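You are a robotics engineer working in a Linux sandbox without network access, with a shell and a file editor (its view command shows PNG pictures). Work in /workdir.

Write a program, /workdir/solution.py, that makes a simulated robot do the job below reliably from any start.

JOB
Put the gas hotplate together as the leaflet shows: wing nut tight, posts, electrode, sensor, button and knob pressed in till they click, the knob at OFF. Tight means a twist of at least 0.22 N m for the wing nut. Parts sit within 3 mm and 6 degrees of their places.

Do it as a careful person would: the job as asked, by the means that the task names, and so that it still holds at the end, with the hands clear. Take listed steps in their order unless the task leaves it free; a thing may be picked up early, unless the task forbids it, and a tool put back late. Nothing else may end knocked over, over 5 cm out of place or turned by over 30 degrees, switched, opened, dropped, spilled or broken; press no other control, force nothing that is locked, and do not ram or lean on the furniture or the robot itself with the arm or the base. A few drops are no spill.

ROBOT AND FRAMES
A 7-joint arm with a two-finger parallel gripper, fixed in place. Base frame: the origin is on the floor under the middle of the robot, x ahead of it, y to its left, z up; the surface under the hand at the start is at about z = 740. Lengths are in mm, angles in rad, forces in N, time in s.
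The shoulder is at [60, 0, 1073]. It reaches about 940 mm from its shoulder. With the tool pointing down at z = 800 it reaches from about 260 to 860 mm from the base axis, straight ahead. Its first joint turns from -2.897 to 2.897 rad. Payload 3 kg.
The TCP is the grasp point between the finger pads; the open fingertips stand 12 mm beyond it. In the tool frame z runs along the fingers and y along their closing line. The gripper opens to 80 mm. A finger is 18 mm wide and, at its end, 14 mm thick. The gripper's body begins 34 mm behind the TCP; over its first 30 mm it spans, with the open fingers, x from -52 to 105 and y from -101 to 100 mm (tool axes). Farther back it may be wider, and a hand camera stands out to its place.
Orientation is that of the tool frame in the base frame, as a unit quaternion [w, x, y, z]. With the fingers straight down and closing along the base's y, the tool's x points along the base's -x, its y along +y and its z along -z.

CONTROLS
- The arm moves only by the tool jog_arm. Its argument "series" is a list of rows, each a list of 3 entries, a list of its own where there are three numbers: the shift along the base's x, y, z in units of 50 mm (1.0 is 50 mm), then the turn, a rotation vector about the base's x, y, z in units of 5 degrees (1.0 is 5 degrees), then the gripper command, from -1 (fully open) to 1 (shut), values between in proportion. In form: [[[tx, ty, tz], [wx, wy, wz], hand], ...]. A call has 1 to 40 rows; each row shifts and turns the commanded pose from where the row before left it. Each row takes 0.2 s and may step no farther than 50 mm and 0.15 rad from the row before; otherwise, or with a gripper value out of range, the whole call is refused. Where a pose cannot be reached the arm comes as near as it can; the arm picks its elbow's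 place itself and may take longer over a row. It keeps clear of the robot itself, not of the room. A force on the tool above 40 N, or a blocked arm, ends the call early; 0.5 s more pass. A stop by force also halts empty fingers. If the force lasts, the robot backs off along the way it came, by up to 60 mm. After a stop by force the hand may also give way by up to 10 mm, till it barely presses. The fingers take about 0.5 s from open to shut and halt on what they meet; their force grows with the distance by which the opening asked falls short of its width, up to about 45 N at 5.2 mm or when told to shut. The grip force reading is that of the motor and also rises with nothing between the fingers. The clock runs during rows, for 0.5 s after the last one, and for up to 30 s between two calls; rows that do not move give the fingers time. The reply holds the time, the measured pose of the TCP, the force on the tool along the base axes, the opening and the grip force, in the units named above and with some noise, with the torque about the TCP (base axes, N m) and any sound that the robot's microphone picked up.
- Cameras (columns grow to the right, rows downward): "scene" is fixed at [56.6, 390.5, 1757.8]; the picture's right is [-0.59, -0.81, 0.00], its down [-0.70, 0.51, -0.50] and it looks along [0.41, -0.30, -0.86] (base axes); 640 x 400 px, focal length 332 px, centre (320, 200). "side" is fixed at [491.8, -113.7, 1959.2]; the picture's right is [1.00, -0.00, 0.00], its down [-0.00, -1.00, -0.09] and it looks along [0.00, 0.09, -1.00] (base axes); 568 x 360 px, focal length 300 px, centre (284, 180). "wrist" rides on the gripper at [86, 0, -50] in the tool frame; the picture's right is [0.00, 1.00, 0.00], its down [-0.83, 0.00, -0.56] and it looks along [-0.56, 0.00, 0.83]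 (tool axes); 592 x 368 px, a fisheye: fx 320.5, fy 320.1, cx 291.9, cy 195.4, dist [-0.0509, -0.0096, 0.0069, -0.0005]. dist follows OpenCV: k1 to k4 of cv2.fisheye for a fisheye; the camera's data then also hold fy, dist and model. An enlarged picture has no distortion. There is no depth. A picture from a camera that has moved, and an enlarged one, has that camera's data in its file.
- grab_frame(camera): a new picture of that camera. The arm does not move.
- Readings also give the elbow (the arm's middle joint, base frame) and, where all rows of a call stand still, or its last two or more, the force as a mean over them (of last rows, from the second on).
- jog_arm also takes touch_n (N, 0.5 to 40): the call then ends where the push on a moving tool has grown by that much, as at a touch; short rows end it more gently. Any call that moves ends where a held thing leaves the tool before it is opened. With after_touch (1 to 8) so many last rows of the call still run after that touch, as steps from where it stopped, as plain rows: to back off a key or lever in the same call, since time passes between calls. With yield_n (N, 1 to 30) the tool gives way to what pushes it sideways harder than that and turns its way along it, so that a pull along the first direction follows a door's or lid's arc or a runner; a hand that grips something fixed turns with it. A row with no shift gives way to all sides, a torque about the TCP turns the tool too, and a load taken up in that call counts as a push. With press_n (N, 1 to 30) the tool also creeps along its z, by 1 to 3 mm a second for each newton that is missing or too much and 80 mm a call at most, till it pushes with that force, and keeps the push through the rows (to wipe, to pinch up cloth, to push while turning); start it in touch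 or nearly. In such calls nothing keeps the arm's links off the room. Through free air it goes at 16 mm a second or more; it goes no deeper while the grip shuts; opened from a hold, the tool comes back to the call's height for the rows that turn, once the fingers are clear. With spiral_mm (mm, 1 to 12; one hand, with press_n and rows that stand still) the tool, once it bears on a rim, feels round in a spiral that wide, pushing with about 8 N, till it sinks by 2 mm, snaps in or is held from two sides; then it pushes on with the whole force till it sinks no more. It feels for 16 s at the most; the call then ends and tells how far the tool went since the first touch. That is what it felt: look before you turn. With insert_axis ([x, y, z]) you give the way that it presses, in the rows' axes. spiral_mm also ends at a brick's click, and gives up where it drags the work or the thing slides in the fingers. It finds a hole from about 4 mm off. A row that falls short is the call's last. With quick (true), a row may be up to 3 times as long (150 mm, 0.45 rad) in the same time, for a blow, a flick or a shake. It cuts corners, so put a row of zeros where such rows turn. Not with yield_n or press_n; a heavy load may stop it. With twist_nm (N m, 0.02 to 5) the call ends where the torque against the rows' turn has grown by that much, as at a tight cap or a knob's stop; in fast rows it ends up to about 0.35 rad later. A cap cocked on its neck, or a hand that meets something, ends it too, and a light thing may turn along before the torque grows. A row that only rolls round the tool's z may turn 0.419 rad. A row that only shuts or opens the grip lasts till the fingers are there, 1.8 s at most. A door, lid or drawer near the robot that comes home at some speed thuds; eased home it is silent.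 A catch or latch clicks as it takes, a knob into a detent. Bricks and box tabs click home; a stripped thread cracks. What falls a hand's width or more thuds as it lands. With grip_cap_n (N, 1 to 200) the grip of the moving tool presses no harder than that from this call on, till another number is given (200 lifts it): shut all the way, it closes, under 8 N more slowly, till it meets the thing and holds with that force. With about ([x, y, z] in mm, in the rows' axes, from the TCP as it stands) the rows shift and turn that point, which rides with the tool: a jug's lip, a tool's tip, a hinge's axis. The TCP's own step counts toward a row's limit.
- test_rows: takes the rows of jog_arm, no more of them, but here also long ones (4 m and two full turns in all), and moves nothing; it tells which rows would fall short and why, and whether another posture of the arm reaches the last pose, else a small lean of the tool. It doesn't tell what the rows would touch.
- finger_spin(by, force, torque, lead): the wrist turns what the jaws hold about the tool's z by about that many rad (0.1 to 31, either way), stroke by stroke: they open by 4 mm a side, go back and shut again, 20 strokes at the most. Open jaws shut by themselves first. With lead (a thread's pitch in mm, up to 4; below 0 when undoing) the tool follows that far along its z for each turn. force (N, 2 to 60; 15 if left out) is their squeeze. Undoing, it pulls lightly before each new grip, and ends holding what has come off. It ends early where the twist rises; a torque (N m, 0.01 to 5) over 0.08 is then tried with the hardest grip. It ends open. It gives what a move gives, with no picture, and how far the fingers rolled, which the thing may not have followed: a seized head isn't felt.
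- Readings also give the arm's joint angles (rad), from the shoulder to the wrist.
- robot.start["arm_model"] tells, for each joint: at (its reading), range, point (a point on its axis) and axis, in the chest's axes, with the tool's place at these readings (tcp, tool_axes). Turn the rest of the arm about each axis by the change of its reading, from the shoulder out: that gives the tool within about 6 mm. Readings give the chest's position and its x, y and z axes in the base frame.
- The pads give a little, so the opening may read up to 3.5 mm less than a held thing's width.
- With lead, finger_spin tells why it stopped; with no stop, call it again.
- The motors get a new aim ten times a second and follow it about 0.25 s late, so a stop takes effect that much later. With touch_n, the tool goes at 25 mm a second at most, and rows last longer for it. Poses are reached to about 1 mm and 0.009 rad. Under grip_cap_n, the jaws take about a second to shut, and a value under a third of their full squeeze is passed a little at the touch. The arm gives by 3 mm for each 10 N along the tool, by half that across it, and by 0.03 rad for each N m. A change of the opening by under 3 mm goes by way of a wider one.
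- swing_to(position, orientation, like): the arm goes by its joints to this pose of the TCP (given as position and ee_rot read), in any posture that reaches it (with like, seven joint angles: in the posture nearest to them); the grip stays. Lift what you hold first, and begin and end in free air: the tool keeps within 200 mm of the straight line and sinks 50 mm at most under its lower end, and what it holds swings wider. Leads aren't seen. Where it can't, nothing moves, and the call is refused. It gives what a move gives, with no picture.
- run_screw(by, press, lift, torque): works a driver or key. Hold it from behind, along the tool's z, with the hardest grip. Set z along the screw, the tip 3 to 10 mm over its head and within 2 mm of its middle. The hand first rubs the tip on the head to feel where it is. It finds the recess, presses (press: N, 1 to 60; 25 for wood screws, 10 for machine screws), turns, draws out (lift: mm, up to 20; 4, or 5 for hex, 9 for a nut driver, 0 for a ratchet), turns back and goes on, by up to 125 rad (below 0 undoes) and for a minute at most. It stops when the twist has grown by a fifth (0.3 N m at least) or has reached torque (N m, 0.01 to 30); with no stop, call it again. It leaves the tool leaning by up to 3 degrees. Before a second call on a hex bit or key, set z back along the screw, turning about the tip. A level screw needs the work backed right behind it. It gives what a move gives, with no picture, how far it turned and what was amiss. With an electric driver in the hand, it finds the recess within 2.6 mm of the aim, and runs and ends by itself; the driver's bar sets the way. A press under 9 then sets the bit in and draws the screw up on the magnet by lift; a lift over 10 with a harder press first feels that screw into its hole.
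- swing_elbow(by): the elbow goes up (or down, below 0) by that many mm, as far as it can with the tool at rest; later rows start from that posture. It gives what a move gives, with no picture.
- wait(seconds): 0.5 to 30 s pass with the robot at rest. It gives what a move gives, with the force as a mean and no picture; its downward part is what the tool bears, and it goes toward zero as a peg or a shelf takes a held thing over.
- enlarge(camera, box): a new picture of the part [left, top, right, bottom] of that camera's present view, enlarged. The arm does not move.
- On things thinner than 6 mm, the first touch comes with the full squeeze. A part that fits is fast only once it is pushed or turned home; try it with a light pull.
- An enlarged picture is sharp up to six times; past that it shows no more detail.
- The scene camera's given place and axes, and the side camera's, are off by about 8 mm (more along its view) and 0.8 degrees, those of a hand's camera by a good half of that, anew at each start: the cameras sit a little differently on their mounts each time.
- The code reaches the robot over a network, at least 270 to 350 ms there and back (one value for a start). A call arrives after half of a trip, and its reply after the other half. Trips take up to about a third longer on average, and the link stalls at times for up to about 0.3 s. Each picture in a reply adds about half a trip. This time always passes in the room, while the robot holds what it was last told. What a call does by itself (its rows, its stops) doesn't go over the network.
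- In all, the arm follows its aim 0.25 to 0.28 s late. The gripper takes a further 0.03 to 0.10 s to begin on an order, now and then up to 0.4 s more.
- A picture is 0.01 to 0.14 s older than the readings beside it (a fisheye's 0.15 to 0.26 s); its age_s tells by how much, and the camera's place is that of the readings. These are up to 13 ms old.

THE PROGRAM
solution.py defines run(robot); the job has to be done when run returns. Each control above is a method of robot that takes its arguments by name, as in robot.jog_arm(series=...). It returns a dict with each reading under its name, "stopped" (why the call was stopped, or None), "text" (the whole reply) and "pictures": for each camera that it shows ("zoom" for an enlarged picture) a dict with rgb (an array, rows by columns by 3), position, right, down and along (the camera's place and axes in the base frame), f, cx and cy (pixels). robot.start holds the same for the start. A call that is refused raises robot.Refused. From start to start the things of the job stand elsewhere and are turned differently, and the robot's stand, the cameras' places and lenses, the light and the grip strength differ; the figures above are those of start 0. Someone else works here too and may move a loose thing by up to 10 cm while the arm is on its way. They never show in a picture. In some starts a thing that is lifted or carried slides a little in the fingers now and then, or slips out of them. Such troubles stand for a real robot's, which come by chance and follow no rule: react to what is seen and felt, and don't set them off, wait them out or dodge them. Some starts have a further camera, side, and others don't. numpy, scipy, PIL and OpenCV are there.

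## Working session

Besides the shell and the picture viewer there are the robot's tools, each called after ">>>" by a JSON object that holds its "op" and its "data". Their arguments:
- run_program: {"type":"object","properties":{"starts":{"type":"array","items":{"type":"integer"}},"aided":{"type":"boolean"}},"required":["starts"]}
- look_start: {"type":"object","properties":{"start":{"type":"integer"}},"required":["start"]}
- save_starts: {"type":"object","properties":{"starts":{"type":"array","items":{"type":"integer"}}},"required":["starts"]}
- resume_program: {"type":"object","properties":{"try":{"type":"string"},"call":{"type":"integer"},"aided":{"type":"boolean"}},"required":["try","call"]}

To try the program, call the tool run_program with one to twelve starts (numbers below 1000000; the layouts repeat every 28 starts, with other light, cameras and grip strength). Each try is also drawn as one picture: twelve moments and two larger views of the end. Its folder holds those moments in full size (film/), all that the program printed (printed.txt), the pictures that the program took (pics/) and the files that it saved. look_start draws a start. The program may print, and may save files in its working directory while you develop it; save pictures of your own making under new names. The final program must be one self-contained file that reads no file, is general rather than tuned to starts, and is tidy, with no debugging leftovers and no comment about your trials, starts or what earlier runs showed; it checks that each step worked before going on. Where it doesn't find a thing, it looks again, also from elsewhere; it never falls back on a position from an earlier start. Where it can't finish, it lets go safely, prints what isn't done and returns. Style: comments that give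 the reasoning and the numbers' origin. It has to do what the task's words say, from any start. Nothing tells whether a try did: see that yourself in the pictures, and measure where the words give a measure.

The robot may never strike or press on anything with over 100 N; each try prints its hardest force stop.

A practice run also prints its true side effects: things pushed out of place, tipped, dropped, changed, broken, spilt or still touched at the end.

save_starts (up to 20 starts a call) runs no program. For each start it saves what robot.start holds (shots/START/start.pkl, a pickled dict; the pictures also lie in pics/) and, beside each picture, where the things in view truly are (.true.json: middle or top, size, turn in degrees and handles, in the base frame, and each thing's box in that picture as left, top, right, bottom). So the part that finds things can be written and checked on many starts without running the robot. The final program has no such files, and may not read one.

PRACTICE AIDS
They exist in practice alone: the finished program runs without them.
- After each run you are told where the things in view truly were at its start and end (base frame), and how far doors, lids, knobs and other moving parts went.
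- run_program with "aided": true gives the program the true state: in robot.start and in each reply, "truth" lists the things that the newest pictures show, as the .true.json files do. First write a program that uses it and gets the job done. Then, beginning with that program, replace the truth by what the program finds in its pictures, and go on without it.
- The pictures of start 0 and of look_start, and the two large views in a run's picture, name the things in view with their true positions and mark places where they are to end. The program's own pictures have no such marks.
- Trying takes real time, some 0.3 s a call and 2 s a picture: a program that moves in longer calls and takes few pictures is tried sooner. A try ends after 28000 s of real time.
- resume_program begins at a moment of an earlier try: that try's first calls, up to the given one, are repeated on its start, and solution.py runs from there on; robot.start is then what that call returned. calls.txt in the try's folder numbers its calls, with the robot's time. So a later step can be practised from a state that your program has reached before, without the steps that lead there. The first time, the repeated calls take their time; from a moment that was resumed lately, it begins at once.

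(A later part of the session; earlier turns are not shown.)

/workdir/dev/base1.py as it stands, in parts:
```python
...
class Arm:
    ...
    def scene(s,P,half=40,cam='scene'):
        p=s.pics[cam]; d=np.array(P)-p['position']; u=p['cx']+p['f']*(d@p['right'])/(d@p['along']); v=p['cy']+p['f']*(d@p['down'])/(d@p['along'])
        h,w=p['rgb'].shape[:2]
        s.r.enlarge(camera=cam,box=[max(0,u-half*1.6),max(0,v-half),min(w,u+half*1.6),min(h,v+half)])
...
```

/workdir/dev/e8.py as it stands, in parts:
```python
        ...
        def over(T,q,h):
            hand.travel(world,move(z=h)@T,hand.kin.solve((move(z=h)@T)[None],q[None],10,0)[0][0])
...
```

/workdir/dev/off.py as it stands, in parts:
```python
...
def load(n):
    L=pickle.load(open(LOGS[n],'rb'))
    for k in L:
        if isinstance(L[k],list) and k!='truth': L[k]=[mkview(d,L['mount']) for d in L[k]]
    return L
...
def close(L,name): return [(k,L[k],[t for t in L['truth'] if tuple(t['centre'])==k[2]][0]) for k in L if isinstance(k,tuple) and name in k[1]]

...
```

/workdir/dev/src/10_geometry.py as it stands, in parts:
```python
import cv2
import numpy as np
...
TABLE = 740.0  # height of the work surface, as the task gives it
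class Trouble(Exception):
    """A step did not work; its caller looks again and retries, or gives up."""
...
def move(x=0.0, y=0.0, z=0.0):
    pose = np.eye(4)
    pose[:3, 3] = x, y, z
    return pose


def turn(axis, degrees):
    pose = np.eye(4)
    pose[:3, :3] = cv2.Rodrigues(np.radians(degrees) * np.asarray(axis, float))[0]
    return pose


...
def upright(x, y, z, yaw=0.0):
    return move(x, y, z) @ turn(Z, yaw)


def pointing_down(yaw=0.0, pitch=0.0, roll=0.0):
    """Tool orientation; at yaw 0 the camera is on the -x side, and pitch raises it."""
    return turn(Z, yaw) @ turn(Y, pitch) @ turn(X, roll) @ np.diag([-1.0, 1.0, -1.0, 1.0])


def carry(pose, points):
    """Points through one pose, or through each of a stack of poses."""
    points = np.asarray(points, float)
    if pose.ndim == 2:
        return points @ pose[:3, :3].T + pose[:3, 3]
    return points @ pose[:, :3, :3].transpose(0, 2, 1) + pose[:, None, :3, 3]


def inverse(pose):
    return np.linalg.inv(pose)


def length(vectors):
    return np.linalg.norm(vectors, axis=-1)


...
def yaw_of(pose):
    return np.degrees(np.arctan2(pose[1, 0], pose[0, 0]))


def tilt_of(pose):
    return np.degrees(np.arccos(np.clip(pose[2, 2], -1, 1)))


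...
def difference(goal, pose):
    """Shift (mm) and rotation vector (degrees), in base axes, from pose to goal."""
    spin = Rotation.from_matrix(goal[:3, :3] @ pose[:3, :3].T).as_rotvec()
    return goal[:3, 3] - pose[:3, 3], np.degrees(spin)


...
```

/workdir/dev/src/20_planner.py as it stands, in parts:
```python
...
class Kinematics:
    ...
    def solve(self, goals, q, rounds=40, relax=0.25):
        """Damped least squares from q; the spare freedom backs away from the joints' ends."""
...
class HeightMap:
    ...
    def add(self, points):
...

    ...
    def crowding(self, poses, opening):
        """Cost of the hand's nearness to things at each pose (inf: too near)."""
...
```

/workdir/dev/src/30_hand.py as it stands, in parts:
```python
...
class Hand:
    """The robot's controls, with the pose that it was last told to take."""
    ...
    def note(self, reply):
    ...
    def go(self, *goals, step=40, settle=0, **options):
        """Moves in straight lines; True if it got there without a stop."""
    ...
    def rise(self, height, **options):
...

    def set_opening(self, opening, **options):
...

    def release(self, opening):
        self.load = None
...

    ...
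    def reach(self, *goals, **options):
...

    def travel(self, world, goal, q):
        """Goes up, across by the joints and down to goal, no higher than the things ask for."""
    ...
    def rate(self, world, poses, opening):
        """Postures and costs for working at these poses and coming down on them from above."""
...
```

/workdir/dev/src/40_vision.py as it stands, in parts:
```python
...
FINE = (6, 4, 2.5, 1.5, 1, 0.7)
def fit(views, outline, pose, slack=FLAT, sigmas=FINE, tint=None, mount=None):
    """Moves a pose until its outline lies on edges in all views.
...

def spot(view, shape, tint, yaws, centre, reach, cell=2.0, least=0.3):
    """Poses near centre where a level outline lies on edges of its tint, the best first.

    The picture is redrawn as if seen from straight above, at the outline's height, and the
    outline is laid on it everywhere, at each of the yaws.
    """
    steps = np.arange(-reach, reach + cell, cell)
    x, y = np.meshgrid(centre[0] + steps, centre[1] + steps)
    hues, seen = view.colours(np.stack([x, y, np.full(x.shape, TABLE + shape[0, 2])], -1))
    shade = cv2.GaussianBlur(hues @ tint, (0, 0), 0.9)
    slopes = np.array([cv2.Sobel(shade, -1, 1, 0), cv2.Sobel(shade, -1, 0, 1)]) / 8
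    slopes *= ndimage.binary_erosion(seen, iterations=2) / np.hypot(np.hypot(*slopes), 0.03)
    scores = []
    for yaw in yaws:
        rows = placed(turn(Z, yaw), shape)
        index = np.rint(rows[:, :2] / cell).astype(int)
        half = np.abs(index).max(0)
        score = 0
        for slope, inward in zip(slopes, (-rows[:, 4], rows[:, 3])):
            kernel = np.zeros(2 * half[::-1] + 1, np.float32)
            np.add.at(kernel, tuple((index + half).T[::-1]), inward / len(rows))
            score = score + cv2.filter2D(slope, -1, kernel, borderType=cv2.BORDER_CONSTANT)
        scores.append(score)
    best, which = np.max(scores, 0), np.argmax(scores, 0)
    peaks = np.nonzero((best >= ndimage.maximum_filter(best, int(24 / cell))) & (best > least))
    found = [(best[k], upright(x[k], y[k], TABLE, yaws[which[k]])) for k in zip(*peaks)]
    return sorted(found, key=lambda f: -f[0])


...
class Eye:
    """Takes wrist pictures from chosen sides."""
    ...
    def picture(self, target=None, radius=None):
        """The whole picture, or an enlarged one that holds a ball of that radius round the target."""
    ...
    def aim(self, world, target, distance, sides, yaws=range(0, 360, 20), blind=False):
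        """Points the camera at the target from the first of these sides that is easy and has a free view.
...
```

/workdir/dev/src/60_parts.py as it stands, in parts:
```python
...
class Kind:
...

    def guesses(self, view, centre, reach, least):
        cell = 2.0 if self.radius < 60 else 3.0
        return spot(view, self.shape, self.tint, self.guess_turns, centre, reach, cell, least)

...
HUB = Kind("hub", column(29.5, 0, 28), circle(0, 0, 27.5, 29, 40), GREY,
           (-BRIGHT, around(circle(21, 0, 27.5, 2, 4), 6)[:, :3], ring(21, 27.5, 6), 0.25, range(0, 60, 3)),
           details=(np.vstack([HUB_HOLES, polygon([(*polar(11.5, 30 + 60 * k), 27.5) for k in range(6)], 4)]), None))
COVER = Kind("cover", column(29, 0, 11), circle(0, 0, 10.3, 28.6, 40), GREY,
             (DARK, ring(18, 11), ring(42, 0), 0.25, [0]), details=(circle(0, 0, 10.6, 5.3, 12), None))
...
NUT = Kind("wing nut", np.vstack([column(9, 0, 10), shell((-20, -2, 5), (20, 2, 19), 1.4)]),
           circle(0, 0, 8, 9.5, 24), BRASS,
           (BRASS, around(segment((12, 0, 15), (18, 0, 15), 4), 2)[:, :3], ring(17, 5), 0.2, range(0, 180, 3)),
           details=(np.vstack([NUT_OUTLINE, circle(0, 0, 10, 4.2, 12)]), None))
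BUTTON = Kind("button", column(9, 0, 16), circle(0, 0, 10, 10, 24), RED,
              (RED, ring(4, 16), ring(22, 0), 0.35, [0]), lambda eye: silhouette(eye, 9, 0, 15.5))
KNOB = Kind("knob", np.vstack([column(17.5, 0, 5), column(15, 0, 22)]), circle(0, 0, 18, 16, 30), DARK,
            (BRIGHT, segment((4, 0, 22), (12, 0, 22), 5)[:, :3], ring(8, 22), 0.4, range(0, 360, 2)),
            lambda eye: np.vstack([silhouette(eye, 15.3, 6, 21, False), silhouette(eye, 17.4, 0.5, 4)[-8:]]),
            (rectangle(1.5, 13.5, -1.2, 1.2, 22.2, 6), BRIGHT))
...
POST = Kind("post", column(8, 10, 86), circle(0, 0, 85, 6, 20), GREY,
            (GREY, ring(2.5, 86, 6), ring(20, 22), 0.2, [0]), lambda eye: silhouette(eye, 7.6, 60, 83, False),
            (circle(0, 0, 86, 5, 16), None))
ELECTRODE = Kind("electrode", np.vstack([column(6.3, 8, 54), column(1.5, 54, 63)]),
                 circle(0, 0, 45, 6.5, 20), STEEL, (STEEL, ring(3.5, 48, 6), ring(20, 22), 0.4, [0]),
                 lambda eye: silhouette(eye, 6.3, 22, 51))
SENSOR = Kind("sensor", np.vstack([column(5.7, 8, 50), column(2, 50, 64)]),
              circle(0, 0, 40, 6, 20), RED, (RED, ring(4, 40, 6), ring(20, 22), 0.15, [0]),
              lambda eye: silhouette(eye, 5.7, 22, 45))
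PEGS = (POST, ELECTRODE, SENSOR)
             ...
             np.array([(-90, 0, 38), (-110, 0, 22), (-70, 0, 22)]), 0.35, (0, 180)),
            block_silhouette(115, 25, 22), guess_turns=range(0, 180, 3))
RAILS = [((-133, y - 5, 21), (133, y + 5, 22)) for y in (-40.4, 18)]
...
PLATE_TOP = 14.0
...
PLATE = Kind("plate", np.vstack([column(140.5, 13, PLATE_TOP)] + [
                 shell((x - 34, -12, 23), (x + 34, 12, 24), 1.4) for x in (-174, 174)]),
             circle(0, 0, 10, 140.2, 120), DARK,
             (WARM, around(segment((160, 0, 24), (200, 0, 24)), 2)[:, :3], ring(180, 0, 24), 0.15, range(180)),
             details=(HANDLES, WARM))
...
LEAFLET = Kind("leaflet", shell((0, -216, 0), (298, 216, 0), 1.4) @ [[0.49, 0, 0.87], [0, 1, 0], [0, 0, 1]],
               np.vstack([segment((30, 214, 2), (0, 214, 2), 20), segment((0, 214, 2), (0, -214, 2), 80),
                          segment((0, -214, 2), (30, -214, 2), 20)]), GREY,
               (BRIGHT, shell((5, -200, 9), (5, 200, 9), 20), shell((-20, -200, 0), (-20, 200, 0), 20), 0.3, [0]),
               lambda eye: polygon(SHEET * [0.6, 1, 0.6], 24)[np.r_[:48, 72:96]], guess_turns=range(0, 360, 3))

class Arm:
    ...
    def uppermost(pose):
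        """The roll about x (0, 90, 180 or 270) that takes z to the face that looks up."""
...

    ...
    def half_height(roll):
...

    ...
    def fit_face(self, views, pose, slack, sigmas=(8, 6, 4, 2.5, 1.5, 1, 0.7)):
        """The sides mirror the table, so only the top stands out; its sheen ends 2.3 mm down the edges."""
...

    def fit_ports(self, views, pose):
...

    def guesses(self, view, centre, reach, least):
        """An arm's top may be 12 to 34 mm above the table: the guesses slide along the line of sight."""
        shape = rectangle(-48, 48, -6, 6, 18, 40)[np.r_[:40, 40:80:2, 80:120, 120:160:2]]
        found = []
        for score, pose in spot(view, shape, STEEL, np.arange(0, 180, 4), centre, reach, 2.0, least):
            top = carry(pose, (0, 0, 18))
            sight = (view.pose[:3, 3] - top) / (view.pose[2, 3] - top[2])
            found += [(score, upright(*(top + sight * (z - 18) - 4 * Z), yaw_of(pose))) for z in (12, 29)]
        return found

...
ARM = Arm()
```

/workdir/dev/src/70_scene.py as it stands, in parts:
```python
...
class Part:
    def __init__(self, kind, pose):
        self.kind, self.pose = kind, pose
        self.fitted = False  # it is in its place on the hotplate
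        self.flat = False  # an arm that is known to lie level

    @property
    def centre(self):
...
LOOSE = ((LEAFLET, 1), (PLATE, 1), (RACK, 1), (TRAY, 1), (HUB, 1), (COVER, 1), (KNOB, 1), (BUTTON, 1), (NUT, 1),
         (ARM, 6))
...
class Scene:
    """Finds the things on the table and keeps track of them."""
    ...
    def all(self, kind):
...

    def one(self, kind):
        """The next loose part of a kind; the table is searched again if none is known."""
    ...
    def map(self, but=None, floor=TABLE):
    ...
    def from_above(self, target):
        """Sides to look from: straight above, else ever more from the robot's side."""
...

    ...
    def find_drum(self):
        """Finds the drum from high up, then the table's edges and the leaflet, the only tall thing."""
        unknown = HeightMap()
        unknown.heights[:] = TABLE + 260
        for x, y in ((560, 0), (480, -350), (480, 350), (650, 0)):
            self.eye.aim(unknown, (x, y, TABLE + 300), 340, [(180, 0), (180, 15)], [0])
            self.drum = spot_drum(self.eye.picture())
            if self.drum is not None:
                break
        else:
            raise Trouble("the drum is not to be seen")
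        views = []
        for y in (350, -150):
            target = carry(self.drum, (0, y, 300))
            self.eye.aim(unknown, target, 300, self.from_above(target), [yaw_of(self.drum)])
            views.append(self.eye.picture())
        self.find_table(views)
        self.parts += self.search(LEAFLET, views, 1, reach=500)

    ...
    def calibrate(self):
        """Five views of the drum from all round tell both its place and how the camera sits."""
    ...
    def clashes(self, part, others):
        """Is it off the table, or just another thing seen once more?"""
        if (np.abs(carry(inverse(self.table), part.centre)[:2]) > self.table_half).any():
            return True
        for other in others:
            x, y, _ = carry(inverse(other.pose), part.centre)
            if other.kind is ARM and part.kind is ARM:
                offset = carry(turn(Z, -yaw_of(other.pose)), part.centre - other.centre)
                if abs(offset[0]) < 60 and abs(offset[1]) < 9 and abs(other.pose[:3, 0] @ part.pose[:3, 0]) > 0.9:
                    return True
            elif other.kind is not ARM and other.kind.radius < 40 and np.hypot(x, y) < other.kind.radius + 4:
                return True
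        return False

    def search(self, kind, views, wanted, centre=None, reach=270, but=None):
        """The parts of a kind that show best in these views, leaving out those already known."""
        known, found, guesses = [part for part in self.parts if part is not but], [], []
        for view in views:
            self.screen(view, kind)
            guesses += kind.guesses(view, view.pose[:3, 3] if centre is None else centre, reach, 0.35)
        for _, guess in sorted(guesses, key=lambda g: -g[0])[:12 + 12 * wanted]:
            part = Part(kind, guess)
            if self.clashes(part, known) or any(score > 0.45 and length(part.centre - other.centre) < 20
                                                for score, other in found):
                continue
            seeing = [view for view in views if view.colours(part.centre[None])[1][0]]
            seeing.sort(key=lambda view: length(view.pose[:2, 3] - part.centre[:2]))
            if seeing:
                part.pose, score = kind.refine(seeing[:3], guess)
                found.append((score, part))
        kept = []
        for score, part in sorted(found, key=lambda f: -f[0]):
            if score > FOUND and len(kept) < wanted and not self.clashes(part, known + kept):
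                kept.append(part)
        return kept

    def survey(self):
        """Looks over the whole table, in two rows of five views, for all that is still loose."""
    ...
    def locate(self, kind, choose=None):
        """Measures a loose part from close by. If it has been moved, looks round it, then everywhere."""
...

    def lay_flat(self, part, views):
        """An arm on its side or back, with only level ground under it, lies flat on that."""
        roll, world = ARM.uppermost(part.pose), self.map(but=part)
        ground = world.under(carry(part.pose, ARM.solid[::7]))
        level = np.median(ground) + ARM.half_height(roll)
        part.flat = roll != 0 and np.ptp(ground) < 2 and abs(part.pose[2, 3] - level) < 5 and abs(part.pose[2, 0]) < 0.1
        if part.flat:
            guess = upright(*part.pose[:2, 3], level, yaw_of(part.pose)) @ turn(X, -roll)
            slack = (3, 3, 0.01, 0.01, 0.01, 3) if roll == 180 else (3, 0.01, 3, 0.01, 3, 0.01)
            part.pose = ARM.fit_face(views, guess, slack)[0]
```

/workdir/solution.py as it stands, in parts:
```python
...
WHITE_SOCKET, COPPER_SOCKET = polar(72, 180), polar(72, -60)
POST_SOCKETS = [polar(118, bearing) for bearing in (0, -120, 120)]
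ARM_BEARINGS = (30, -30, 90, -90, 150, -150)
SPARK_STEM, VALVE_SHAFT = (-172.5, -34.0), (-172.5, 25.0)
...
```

View /tmp/a.png

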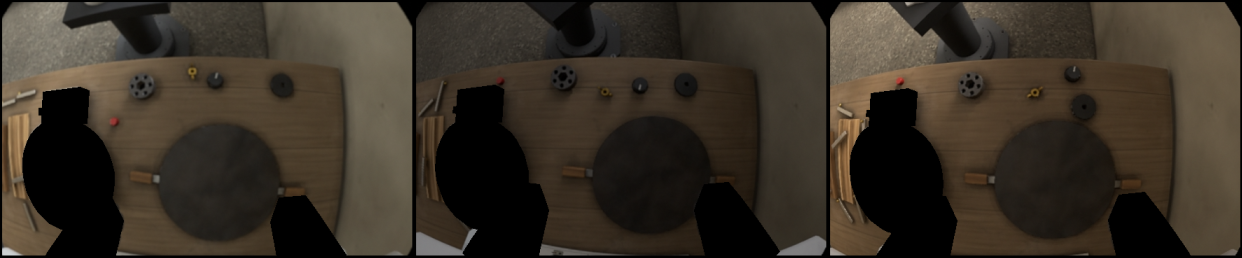

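```bash
cd /workdir; python3 - <<'E'
s=open('dev/src/60_parts.py').read()
s=s.replace('''    def guesses(self, view, centre, reach, least):
        cell = 2.0 if self.radius < 60 else 3.0
        return spot(view, self.shape, self.tint, self.guess_turns, centre, reach, cell, least)''','''    def guesses(self, view, centre, reach, heading):
        cell = 2.0 if self.radius < 60 else 4.0
        return spot(view, self.shape, self.tint, heading + np.array(self.guess_turns), centre, reach, cell)''')
s=s.replace("def guesses(self, view, centre, reach, least):","def guesses(self, view, centre, reach, heading):").replace("np.arange(0, 180, 4), centre, reach, 2.0, least)","heading + np.arange(0, 180, 5), centre, reach)")
s=s.replace("guess_turns=range(0, 360, 3))","guess_turns=range(-40, 41, 2))").replace("guess_turns=range(0, 180, 3)","guess_turns=range(0, 180, 4)")
open('dev/src/60_parts.py','w').write(s)
s=open('dev/src/40_vision.py').read()
s=s.replace("cell=2.0, least=0.3)","cell=2.0, least=0.33)"); open('dev/src/40_vision.py','w').write(s)
s=open('dev/src/70_scene.py').read()
s=s.replace("else centre, reach, 0.35)","else centre, reach, yaw_of(self.drum))")
s=s.replace('''        for _, guess in sorted(guesses, key=lambda g: -g[0])[:12 + 12 * wanted]:
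            part = Part(kind, guess)
            if self.clashes(part, known) or any(score > 0.45 and length(part.centre - other.centre) < 20
                                                for score, other in found):
''','''        guesses = [Part(kind, guess) for _, guess in sorted(guesses, key=lambda g: -g[0])]
        for part in [guess for guess in guesses if not self.clashes(guess, known)][:14 * wanted]:
            if any(score > 0.45 and length(part.centre - other.centre) < 20 for score, other in found):
''').replace("[:2]) > self.table_half).any()","[:2]) > self.table_half - 8).any()")
s=s.replace("target = carry(self.drum, (0, y, 300))","target = carry(self.drum, (70, y, 330))")
open('dev/src/70_scene.py','w').write(s)
E
cat > dev/src/80_moves.py <<'E'
# ---------------------------------------------------------------- picking up and putting down

Transfer = namedtuple("Transfer", "cost grip start target end")  # start and end are postures


def tip_depth(lean):
    """How far the lowest corner of a leaning finger lies below the TCP."""
    return 12 * np.cos(np.radians(lean)) + 9 * abs(np.sin(np.radians(lean)))


def grips_from_above(height, yaws=range(0, 360, 15), leans=(0,)):
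    """Tool poses in a part's frame, each with a cost; a lean gains reach but is second best."""
    return [(move(z=height + tip_depth(lean) - 12) @ pointing_down(yaw, lean), abs(lean) / 6)
            for lean in leans for yaw in yaws]


def any_way_round(pose, step=15):
    return np.array([pose @ turn(Z, yaw) for yaw in range(0, 360, step)])


class Mover:
    """Carries parts from where they lie to where they are wanted."""

    def __init__(self, hand, eye, scene):
        self.hand, self.eye, self.scene = hand, eye, scene
        self.held = self.grip = self.origin = None

    def obstacles(self, part):
        """The map without the part itself; only an arm's spigot can be in the hand's way."""
        world = self.scene.map(but=part)
        if part.kind is ARM and part is not self.held:
            world.add(carry(part.pose, ARM.spigot))
        return world

    def plan(self, part, grips, width, targets, surcharge=0.0):
        """The easiest pair of a grip and a target, or None if the hand has no room for any."""
        hand, best = self.hand, None
        grips, extra = (np.array(column) for column in zip(*grips))
        starts, costs = hand.rate(self.obstacles(part), part.pose @ grips, min(width + 9, 80))
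        costs += extra + 0.2 * length(starts - hand.q)
        world = self.scene.map(but=part)
        for k in np.argsort(costs)[:80]:
            if not costs[k] + 0.7 < (best.cost if best else np.inf):
                break
            ends, total = hand.rate(world, targets @ grips[k], min(width + 9, 80))
            total += costs[k] + surcharge + 0.15 * length(ends - starts[k])
            j = total.argmin()
            if total[j] < (best.cost if best else np.inf):
                best = Transfer(total[j], grips[k], starts[k], targets[j], ends[j])
        return best

    @staticmethod
    def room_to_open(world, pose, width):
        """The widest of a few openings that crowds the fingers no more than the narrowest."""
        openings = np.minimum(width + np.array([26, 18, 13, 9]), 80)
        return openings[np.argmin([world.crowding(pose[None], opening)[0] for opening in openings])]

    def hover(self, world, pose, q, height):
        above = move(z=height) @ pose
        self.hand.travel(world, above, self.hand.kin.solve(above[None], q[None], 10, 0)[0][0])

    def grasp(self, part, grip, q, width):
        """Comes down on a part and shuts the fingers; the width read shows whether it is between them."""
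        hand, pose = self.hand, part.pose @ grip
        hand.set_opening(self.room_to_open(self.obstacles(part), pose, width))
        self.hover(self.scene.map(), pose, q, 55)
        if not self.scene.still_there(part):
            raise Trouble(f"the {part.kind.name} has been moved")
        if not hand.go(pose, step=6, touch_n=5):
            raise Trouble(f"the fingers met something at the {part.kind.name}")
        opening = hand.opening
        hand.set_opening(0)
        if abs(hand.width - width) > 2:
            hand.set_opening(opening)
            raise Trouble(f"the fingers missed the {part.kind.name}")
        # Shutting centres the part between the pads and squares it to them; the rest of the offset stays.
        shift, spin = difference(inverse(grip) @ inverse(part.pose) @ hand.pose, np.eye(4))
        self.grip = grip @ move(shift[0], 0, shift[2]) @ turn(Y, spin[1])
        self.held, self.origin = part, (pose, q)
        hand.load, hand.held_width = carry(inverse(self.grip), part.kind.solid[::23]), hand.width
        self.scene.parts.remove(part)

    def fetch(self, part, transfer, width, height):
        """Picks a part up and holds it this high over its target; returns the tool's pose at the target."""
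        if transfer is None:
            raise Trouble(f"the hand has no room to take the {part.kind.name}")
        self.grasp(part, transfer.grip, transfer.start, width)
        self.hand.reach(move(z=25) @ self.hand.aim, step=5)
        goal = transfer.target @ self.grip
        self.hover(self.scene.map(), goal, transfer.end, height)
        return goal

    def lower(self, goal, force, beyond=3, step=2):
        """Goes down till the force has grown by that much; returns how far above goal that was."""
        self.hand.go(move(z=-beyond) @ goal, step=step, touch_n=force)
        return self.hand.pose[2, 3] - goal[2, 3]

    def feel_for_hole(self, goal, force):
        """Lets the robot search in a spiral with what bears on a rim; returns the height left."""
        self.hand.go(self.hand.aim, settle=6, press_n=force, spiral_mm=5, insert_axis=[0, 0, -1])
        return self.hand.pose[2, 3] - goal[2, 3]

    def let_go(self, pose, width, fitted=False):
        """Opens, rises clear and notes that the part now lies at this pose."""
        part, hand = self.held, self.hand
        part.pose, part.fitted, self.held = pose, fitted, None
        hand.release(self.room_to_open(self.scene.map(), hand.pose, width))
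        self.scene.parts.append(part)
        hand.rise(55, step=12)

    def recover(self):
        """After trouble: puts back what is held, and brings the hand clear."""
        hand = self.hand
        if self.held is not None and hand.load is not None:
            pose, q = self.origin
            hand.rise(25, step=8)
            self.hover(self.scene.map(), pose, q, 25)
            self.lower(pose, 3, step=4)
            self.let_go(pose @ inverse(self.grip), hand.width)
        else:
            self.held = None
            hand.release(max(hand.opening, min(hand.width + 10, 80)))
            hand.rise(50, step=12)


E
cat > dev/src/85_steps.py <<'E'
# ---------------------------------------------------------------- the leaflet's steps

# How each pressed part is held: the TCP's height on it and the width read. Then how far it is raised
# from its place at the start to its seat, and how far above that it first meets its socket or stem.
Fit = namedtuple("Fit", "height width raised entry leans")
PEG_LEANS = (0, 10, -10, 20, -20, 30, -30)
PRESSED = {ELECTRODE: Fit(46, 12.0, 19.8, 15, PEG_LEANS), SENSOR: Fit(43, 10.8, 19.8, 15, PEG_LEANS),
           POST: Fit(75, 15.6, 14.0, 13, PEG_LEANS), BUTTON: Fit(14, 17.8, 60.3, 13, (0, 15, -15)),
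           KNOB: Fit(15, 34.0, 60.2, 13, (0, 15, -15))}
ARM_WIDTHS = {0: 12.8, 90: 12.0, 180: 12.8, 270: 12.0}  # as read between the pads, by the face that is up


def arm_grips(roll, leans, places):
    """Grips from the side of one face, leaning along the bar; the fingertips stop short of the far face."""
    return [(turn(X, roll) @ move(place, 0, tip_depth(lean) - ARM.half_height(roll) + short)
             @ pointing_down(yaw, lean), abs(lean) / 30 + abs(place) / 40 + (short - 2) / 2)
            for short in (2, 5) for place in places for yaw in (0, 180) for lean in leans]


class Assembly:
    def __init__(self, robot):
        self.hand = Hand(robot)
        self.eye = Eye(self.hand)
        self.scene = Scene(self.hand, self.eye)
        self.mover = Mover(self.hand, self.eye, self.scene)

    def look_round(self):
        self.scene.find_drum()
        self.scene.calibrate()
        self.scene.survey()

    def fit_hub(self):
        """The hub's hexagon has its corners between the holes; the holes must face the saddles."""
        mover, hub = self.mover, self.scene.locate(HUB)
        # The palm would meet the stud, so the hub is held by its top and drops the last 3 mm.
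        targets = any_way_round(self.scene.drum @ upright(0, 0, 22 + 3, 30), 60)
        transfer = mover.plan(hub, grips_from_above(31), 58.3, move(z=4) @ targets)
        goal = move(z=-4) @ mover.fetch(hub, transfer, 58.3, 66)
        for yaw in (0, 2.5, -2.5):
            if mover.lower(move(z=0.5) @ goal @ turn(Z, yaw), 4, beyond=0, step=3) < 3:
                return mover.let_go(move(z=-7) @ transfer.target, 58.3, fitted=True)
            self.hand.rise(4, step=4)
        raise Trouble("the hub does not go onto the hexagon")

    def free_seats(self):
        seats = [self.scene.drum @ turn(Z, bearing) @ move(63.5, 0, 56.5) for bearing in ARM_BEARINGS]
        taken = [arm.centre for arm in self.scene.all(ARM) if arm.fitted]
        return np.array([seat for seat in seats if all(length(seat[:3, 3] - centre) > 20 for centre in taken)])

    def next_arm(self):
        """One that is on the plate, which has to be free for the others; else the nearest."""
        self.scene.one(ARM)
        plate = self.scene.one(PLATE).centre
        return min((arm for arm in self.scene.all(ARM) if not arm.fitted),
                   key=lambda arm: (length(arm.centre - plate) > 190, length(arm.centre[:2])))

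    def fit_arm(self):
        """Brings one arm to a seat, by way of the plate where it has to be turned over.

        Level fingers cannot roll a bar that lies on the table. So it is taken with the hand leaning
        along it, stood on its end on the plate, and taken again from the side of its ports.
        """
        arm = self.scene.locate(ARM, self.next_arm)
        for _ in range(4):
            roll = ARM.uppermost(arm.pose)
            if abs(arm.pose[2, 0]) > 0.9:
                roll, grips = 0, self.standing_grips(arm.pose)
            else:
                places = range(-22 if roll else -33, 34, 11)
                grips = arm_grips(roll, (0, 12, -12, 24, -24, 35, -35, 45, -45), places)
            width = ARM_WIDTHS[roll]
            transfer = None
            if roll == 0:
                transfer = self.mover.plan(arm, grips, width, self.free_seats())
                if transfer:
                    return self.seat_arm(arm, transfer, width)
            elif arm.flat:
                transfer = self.mover.plan(arm, grips, width, *self.stands(arm))
            if transfer is None:
                transfer = self.mover.plan(arm, grips, width, self.beds(roll))
            goal = self.mover.fetch(arm, transfer, width, 12)
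            gap = self.mover.lower(goal, 1.5, beyond=5, step=1.5)
            self.mover.let_go(transfer.target, width + 14)
            if abs(gap) > 4:
                raise Trouble("the arm met the plate at the wrong height")
            arm.flat = True
        raise Trouble("the arm cannot be brought to its seat")

    def beds(self, roll):
        """An arm lying on the plate; ports up, it rests on its spigot and its far end."""
        rest = move(z=11.5) @ turn(Y, 6.6) if roll == 0 else move(z=ARM.half_height(roll)) @ turn(X, -roll)
        plate = self.scene.one(PLATE).pose
        return any_way_round(plate @ move(z=PLATE_TOP), 20) @ rest

    @staticmethod
    def standing_grips(pose):
        """Grips on the upper half of a standing arm, from the side of its ports and a little above."""
        up = np.sign(pose[2, 0])
        grips = arm_grips(0, (-15, 15, -25, 25, -40, 40), (16 * up,))
        return [(grip, cost) for grip, cost in grips[:len(grips) // 2] if (pose @ grip)[2, 2] < 0]

    def stands(self, arm):
        """An arm on either end on the plate, each with the cost of taking it from there to a seat."""
        world, plate = self.scene.map(but=arm), self.scene.one(PLATE)
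        spot = upright(*plate.pose[:2, 3], TABLE + PLATE_TOP + 49, yaw_of(self.scene.drum)) @ move(-40)
        stands, costs = [], []
        for end in (90, -90):
            poses = any_way_round(spot) @ turn(Y, end)
            best = np.inf
            for grip, cost in self.standing_grips(poses[0]):
                # With no seat for this grip, the arm can still be laid down and taken once more.
                onward = min(self.hand.rate(world, self.free_seats() @ grip, 22)[1].min(), 4)
                best = np.minimum(best, self.hand.rate(world, poses @ grip, 22)[1] + cost + onward)
            stands += list(poses[np.isfinite(best)])
            costs += list(best[np.isfinite(best)])
        if not stands:
            raise Trouble("there is no room to stand an arm on the plate")
        return np.array(stands), np.array(costs)

    def seat_arm(self, arm, transfer, width):
        mover = self.mover
        goal = mover.fetch(arm, transfer, width, 18)
        gap = mover.lower(goal, 3)
        if gap > 3:
            raise Trouble("the spigot does not go into the hub")
        mover.let_go(transfer.target, width, fitted=True)
        pose, support = ARM.fit_ports([self.scene.check_drum()], arm.pose)
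        shift, spin = difference(pose, arm.pose)
        if support < 0.4 or length(shift) > 2.5 or length(spin) > 5:
            arm.fitted = False
            raise Trouble("the arm does not lie in its seat")

    def fit_cover(self):
        mover, cover = self.mover, self.scene.locate(COVER)
        transfer = mover.plan(cover, grips_from_above(15), 57.3, any_way_round(self.scene.drum @ move(z=62.5)))
        goal = mover.fetch(cover, transfer, 57.3, 30)
        gap = mover.lower(goal, 3)
        if gap > 15:
            gap = mover.feel_for_hole(goal, 4)
        if gap > 3:
            raise Trouble("the cover does not go down on the arms")
        mover.let_go(transfer.target, 57.3, fitted=True)

    def fit_nut(self):
        """The nut is held by its body, set on the stud and spun down until it turns too hard."""
        mover, hand, nut = self.mover, self.hand, self.scene.locate(NUT)
        targets = any_way_round(self.scene.drum @ move(z=73.5))
        # The strokes are half turns, so the wrist must start well within its range.
        middle = (hand.kin.low[6] + hand.kin.high[6]) / 2
        transfer = mover.plan(nut, grips_from_above(14, (0, 180)), 16.6, targets)
        goal = mover.fetch(nut, transfer, 16.6, 22)
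        gap = mover.lower(goal, 2.5, beyond=-9, step=1.5)
        if not 10 < gap < 16:
            raise Trouble("the wing nut does not meet the stud")
        hand.load = None
        for _ in range(8):
            reply = hand.note(hand.robot.finger_spin(by=25, force=20, torque=0.35, lead=1.25))
            hand.aim, hand.opening = hand.pose, hand.width
            if "too hard" in reply["text"]:
                break
        gap = hand.pose[2, 3] - goal[2, 3]
        mover.let_go(transfer.target, 30, fitted=True)
        if "too hard" not in reply["text"] or abs(gap) > 3:
            raise Trouble("the wing nut is not tight on the cover")

    def press_in(self, kind, place):
        """Presses a part into its socket or onto its stem, a little harder each time, till it clicks."""
        mover, hand, how = self.mover, self.hand, PRESSED[kind]
        part = self.scene.locate(kind)
        seat = self.scene.drum @ move(*place, how.raised)
        # The knob's pointer runs along its x, and OFF is printed on the side away from the drum.
        targets = (seat @ turn(Z, 180))[None] if kind is KNOB else any_way_round(seat)
        transfer = mover.plan(part, grips_from_above(how.height, leans=how.leans), how.width, targets)
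        goal = mover.fetch(part, transfer, how.width, how.entry + 6)
        hand.snapped = False
        for force in (5, 8, 12, 17, 23):
            gap = mover.lower(goal, force, beyond=2 + force / 3, step=1.5)
            if gap > how.entry - 4 and not hand.snapped:
                mover.feel_for_hole(goal, force)
                goal = move(*(hand.pose - goal)[:2, 3]) @ goal
            if hand.snapped:
                break
        else:
            raise Trouble(f"the {kind.name} does not click")
        mover.let_go(transfer.target, how.width, fitted=True)
        self.scene.check_drum()


E
cat > dev/src/90_run.py <<'E'
def run(robot):
    job = Assembly(robot)
    steps = [("survey", job.look_round), ("hub", job.fit_hub)]
    steps += [(f"burner arm {count}", job.fit_arm) for count in range(1, 7)]
    steps += [("cover", job.fit_cover), ("wing nut", job.fit_nut)]
    pressed = [(ELECTRODE, WHITE_SOCKET), (SENSOR, COPPER_SOCKET), *((POST, socket) for socket in POST_SOCKETS),
               (BUTTON, SPARK_STEM), (KNOB, VALVE_SHAFT)]
    steps += [(kind.name, partial(job.press_in, kind, place)) for kind, place in pressed]
    for index, (name, step) in enumerate(steps):
        for _ in range(4):
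            try:
                step()
                print(f"{name}: done")
                break
            except Trouble as trouble:
                print(f"{name}: {trouble}")
                job.mover.recover()
        else:
            print("Not done:", ", ".join(name for name, _ in steps[index:]))
            return
E
python3 - <<'E'
s=open('/workdir/dev/src/10_geometry.py').read()
s=s.replace("import cv2","from collections import namedtuple\nfrom functools import partial\n\nimport cv2",1); open('/workdir/dev/src/10_geometry.py','w').write(s)
s=open('/workdir/dev/src/70_scene.py').read()
s=s.replace("    def lay_flat(",'''    def still_there(self, part):
        """A last look from just above the grip, since someone may have moved the part meanwhile."""
        if part.doubted:  # it was measured again after such a look, and had not moved
            part.doubted = False
            return True
        view = self.eye.picture(part.centre, part.kind.radius + 25)
        if part.kind is not ARM:
            pose, support = fit([view], part.kind.outline, part.pose, tint=part.kind.tint)
        elif abs(part.pose[2, 0]) < 0.9:
            pose, support = ARM.fit_face([view], part.pose, (3, 1, 1, 0.01, 1, 1))
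        else:
            return True
        part.doubted = support < 0.2 or length(carry(pose, part.kind.middle) - part.centre) > 3
        return not part.doubted

    def check_drum(self):
        """Looks down into the drum, follows it if it has shifted, and returns that view."""
        centre = carry(self.drum, (-25, 0, 60))
        self.eye.aim(self.map(), centre + 40 * Z, 250, self.from_above(centre))
        view = self.eye.picture(centre, 175)
        drum, support = fit([view], drum_outline, self.drum, sigmas=(9, *FINE))
        shift, spin = difference(drum, self.drum)
        if support > 0.4 and (length(shift) > 1.2 or length(spin) > 0.6):
            for part in self.parts:
                if part.fitted:
                    part.pose = drum @ inverse(self.drum) @ part.pose
            self.drum = drum
        return view

    def lay_flat(''').replace("        self.flat = False  # an arm that is known to lie level\n","        self.flat = False  # an arm that is known to lie level\n        self.doubted = False\n")
open('/workdir/dev/src/70_scene.py','w').write(s)
E
cat > /tmp/t.py <<'E'
exec(open('/workdir/dev/off.py').read())
SC=pickle.load(open('/tmp/sc.pkl','rb')); K={k.name:k for k,_ in LOOSE+tuple((p,1) for p in PEGS)}
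def tag(T): 
    return '%.1f'%T.cost+'(l%d)'%round(np.degrees(np.arcsin(min(1,abs(T.grip[0,2]))))) if T else 'NONE'
for n in sorted(SC):
    st=pickle.load(open(f'/workdir/shots/{n}/start.pkl','rb')); J=Assembly(types.SimpleNamespace(start=st)); S=J.scene; d=SC[n]; L=load(n)
    S.drum,S.table,S.table_half=d['drum'],d['table'],d['half']; S.room.heights=d['room']; S.parts=[Part(K[k],p) for k,p in d['parts']]
    if not S.all(LEAFLET): S.parts.append(Part(LEAFLET,S.drum@move(205,275)))
    S.all(HUB)[0].pose=S.drum@move(z=22); print(n,end=': '); t0=time.time()
    for arm in S.all(ARM):
        k,vs,t=min(close(L,'arm'),key=lambda c:length(np.array(c[2]['centre'])-arm.centre),default=None)
        if length(np.array(t['centre'])-arm.centre)<20 and len(vs)==2:
            f=S.search(ARM,vs,1,arm.centre,75,but=arm); arm.pose=f[0].pose; S.lay_flat(arm,vs)
        else: arm.flat=arm.pose[2,3]<752
    for arm in S.all(ARM):
        roll=ARM.uppermost(arm.pose); g=arm_grips(roll,(0,12,-12,24,-24,35,-35,45,-45),range(-22 if roll else -33,34,11)); w=ARM_WIDTHS[roll]
        T=J.mover.plan(arm,g,w,J.free_seats()) if roll==0 else J.mover.plan(arm,g,w,*J.stands(arm)) if arm.flat else None
        print(carry(inverse(S.drum),arm.centre)[:2].round().astype(int),'r%d'%roll,tag(T),'' if T else 'bed '+tag(J.mover.plan(arm,g,w,J.beds(roll))),end=' | ')
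    print('\n   ',end='')
    for b in J.free_seats(): S.parts.append(Part(ARM,b))
    for kind,place,i in ((ELECTRODE,WHITE_SOCKET,0),(SENSOR,COPPER_SOCKET,0),*((POST,s,i) for i,s in enumerate(POST_SOCKETS)),(BUTTON,SPARK_STEM,0),(KNOB,VALVE_SHAFT,0)):
        p=S.all(kind)[i]; how=PRESSED[kind]; seat=S.drum@move(*place,how.raised)
        T=J.mover.plan(p,grips_from_above(how.height,leans=how.leans),how.width,(seat@turn(Z,180))[None] if kind is KNOB else any_way_round(seat)); p.pose=seat
        print(kind.name[:4],'%.1f(l%d)'%(T.cost,tilt_of(T.grip@turn(X,180))) if T else 'NONE',end=' ')
    print('t%.0f'%(time.time()-t0))
E
python3 /tmp/t.py
```

```text
0: Traceback (most recent call last):
  File "/tmp/t.py", line 13, in <module>
    f=S.search(ARM,vs,1,arm.centre,75,but=arm); arm.pose=f[0].pose; S.lay_flat(arm,vs)
  File "<string>", line 1040, in search
NameError: name 'guess' is not defined. Did you mean: 'guesses'?
```

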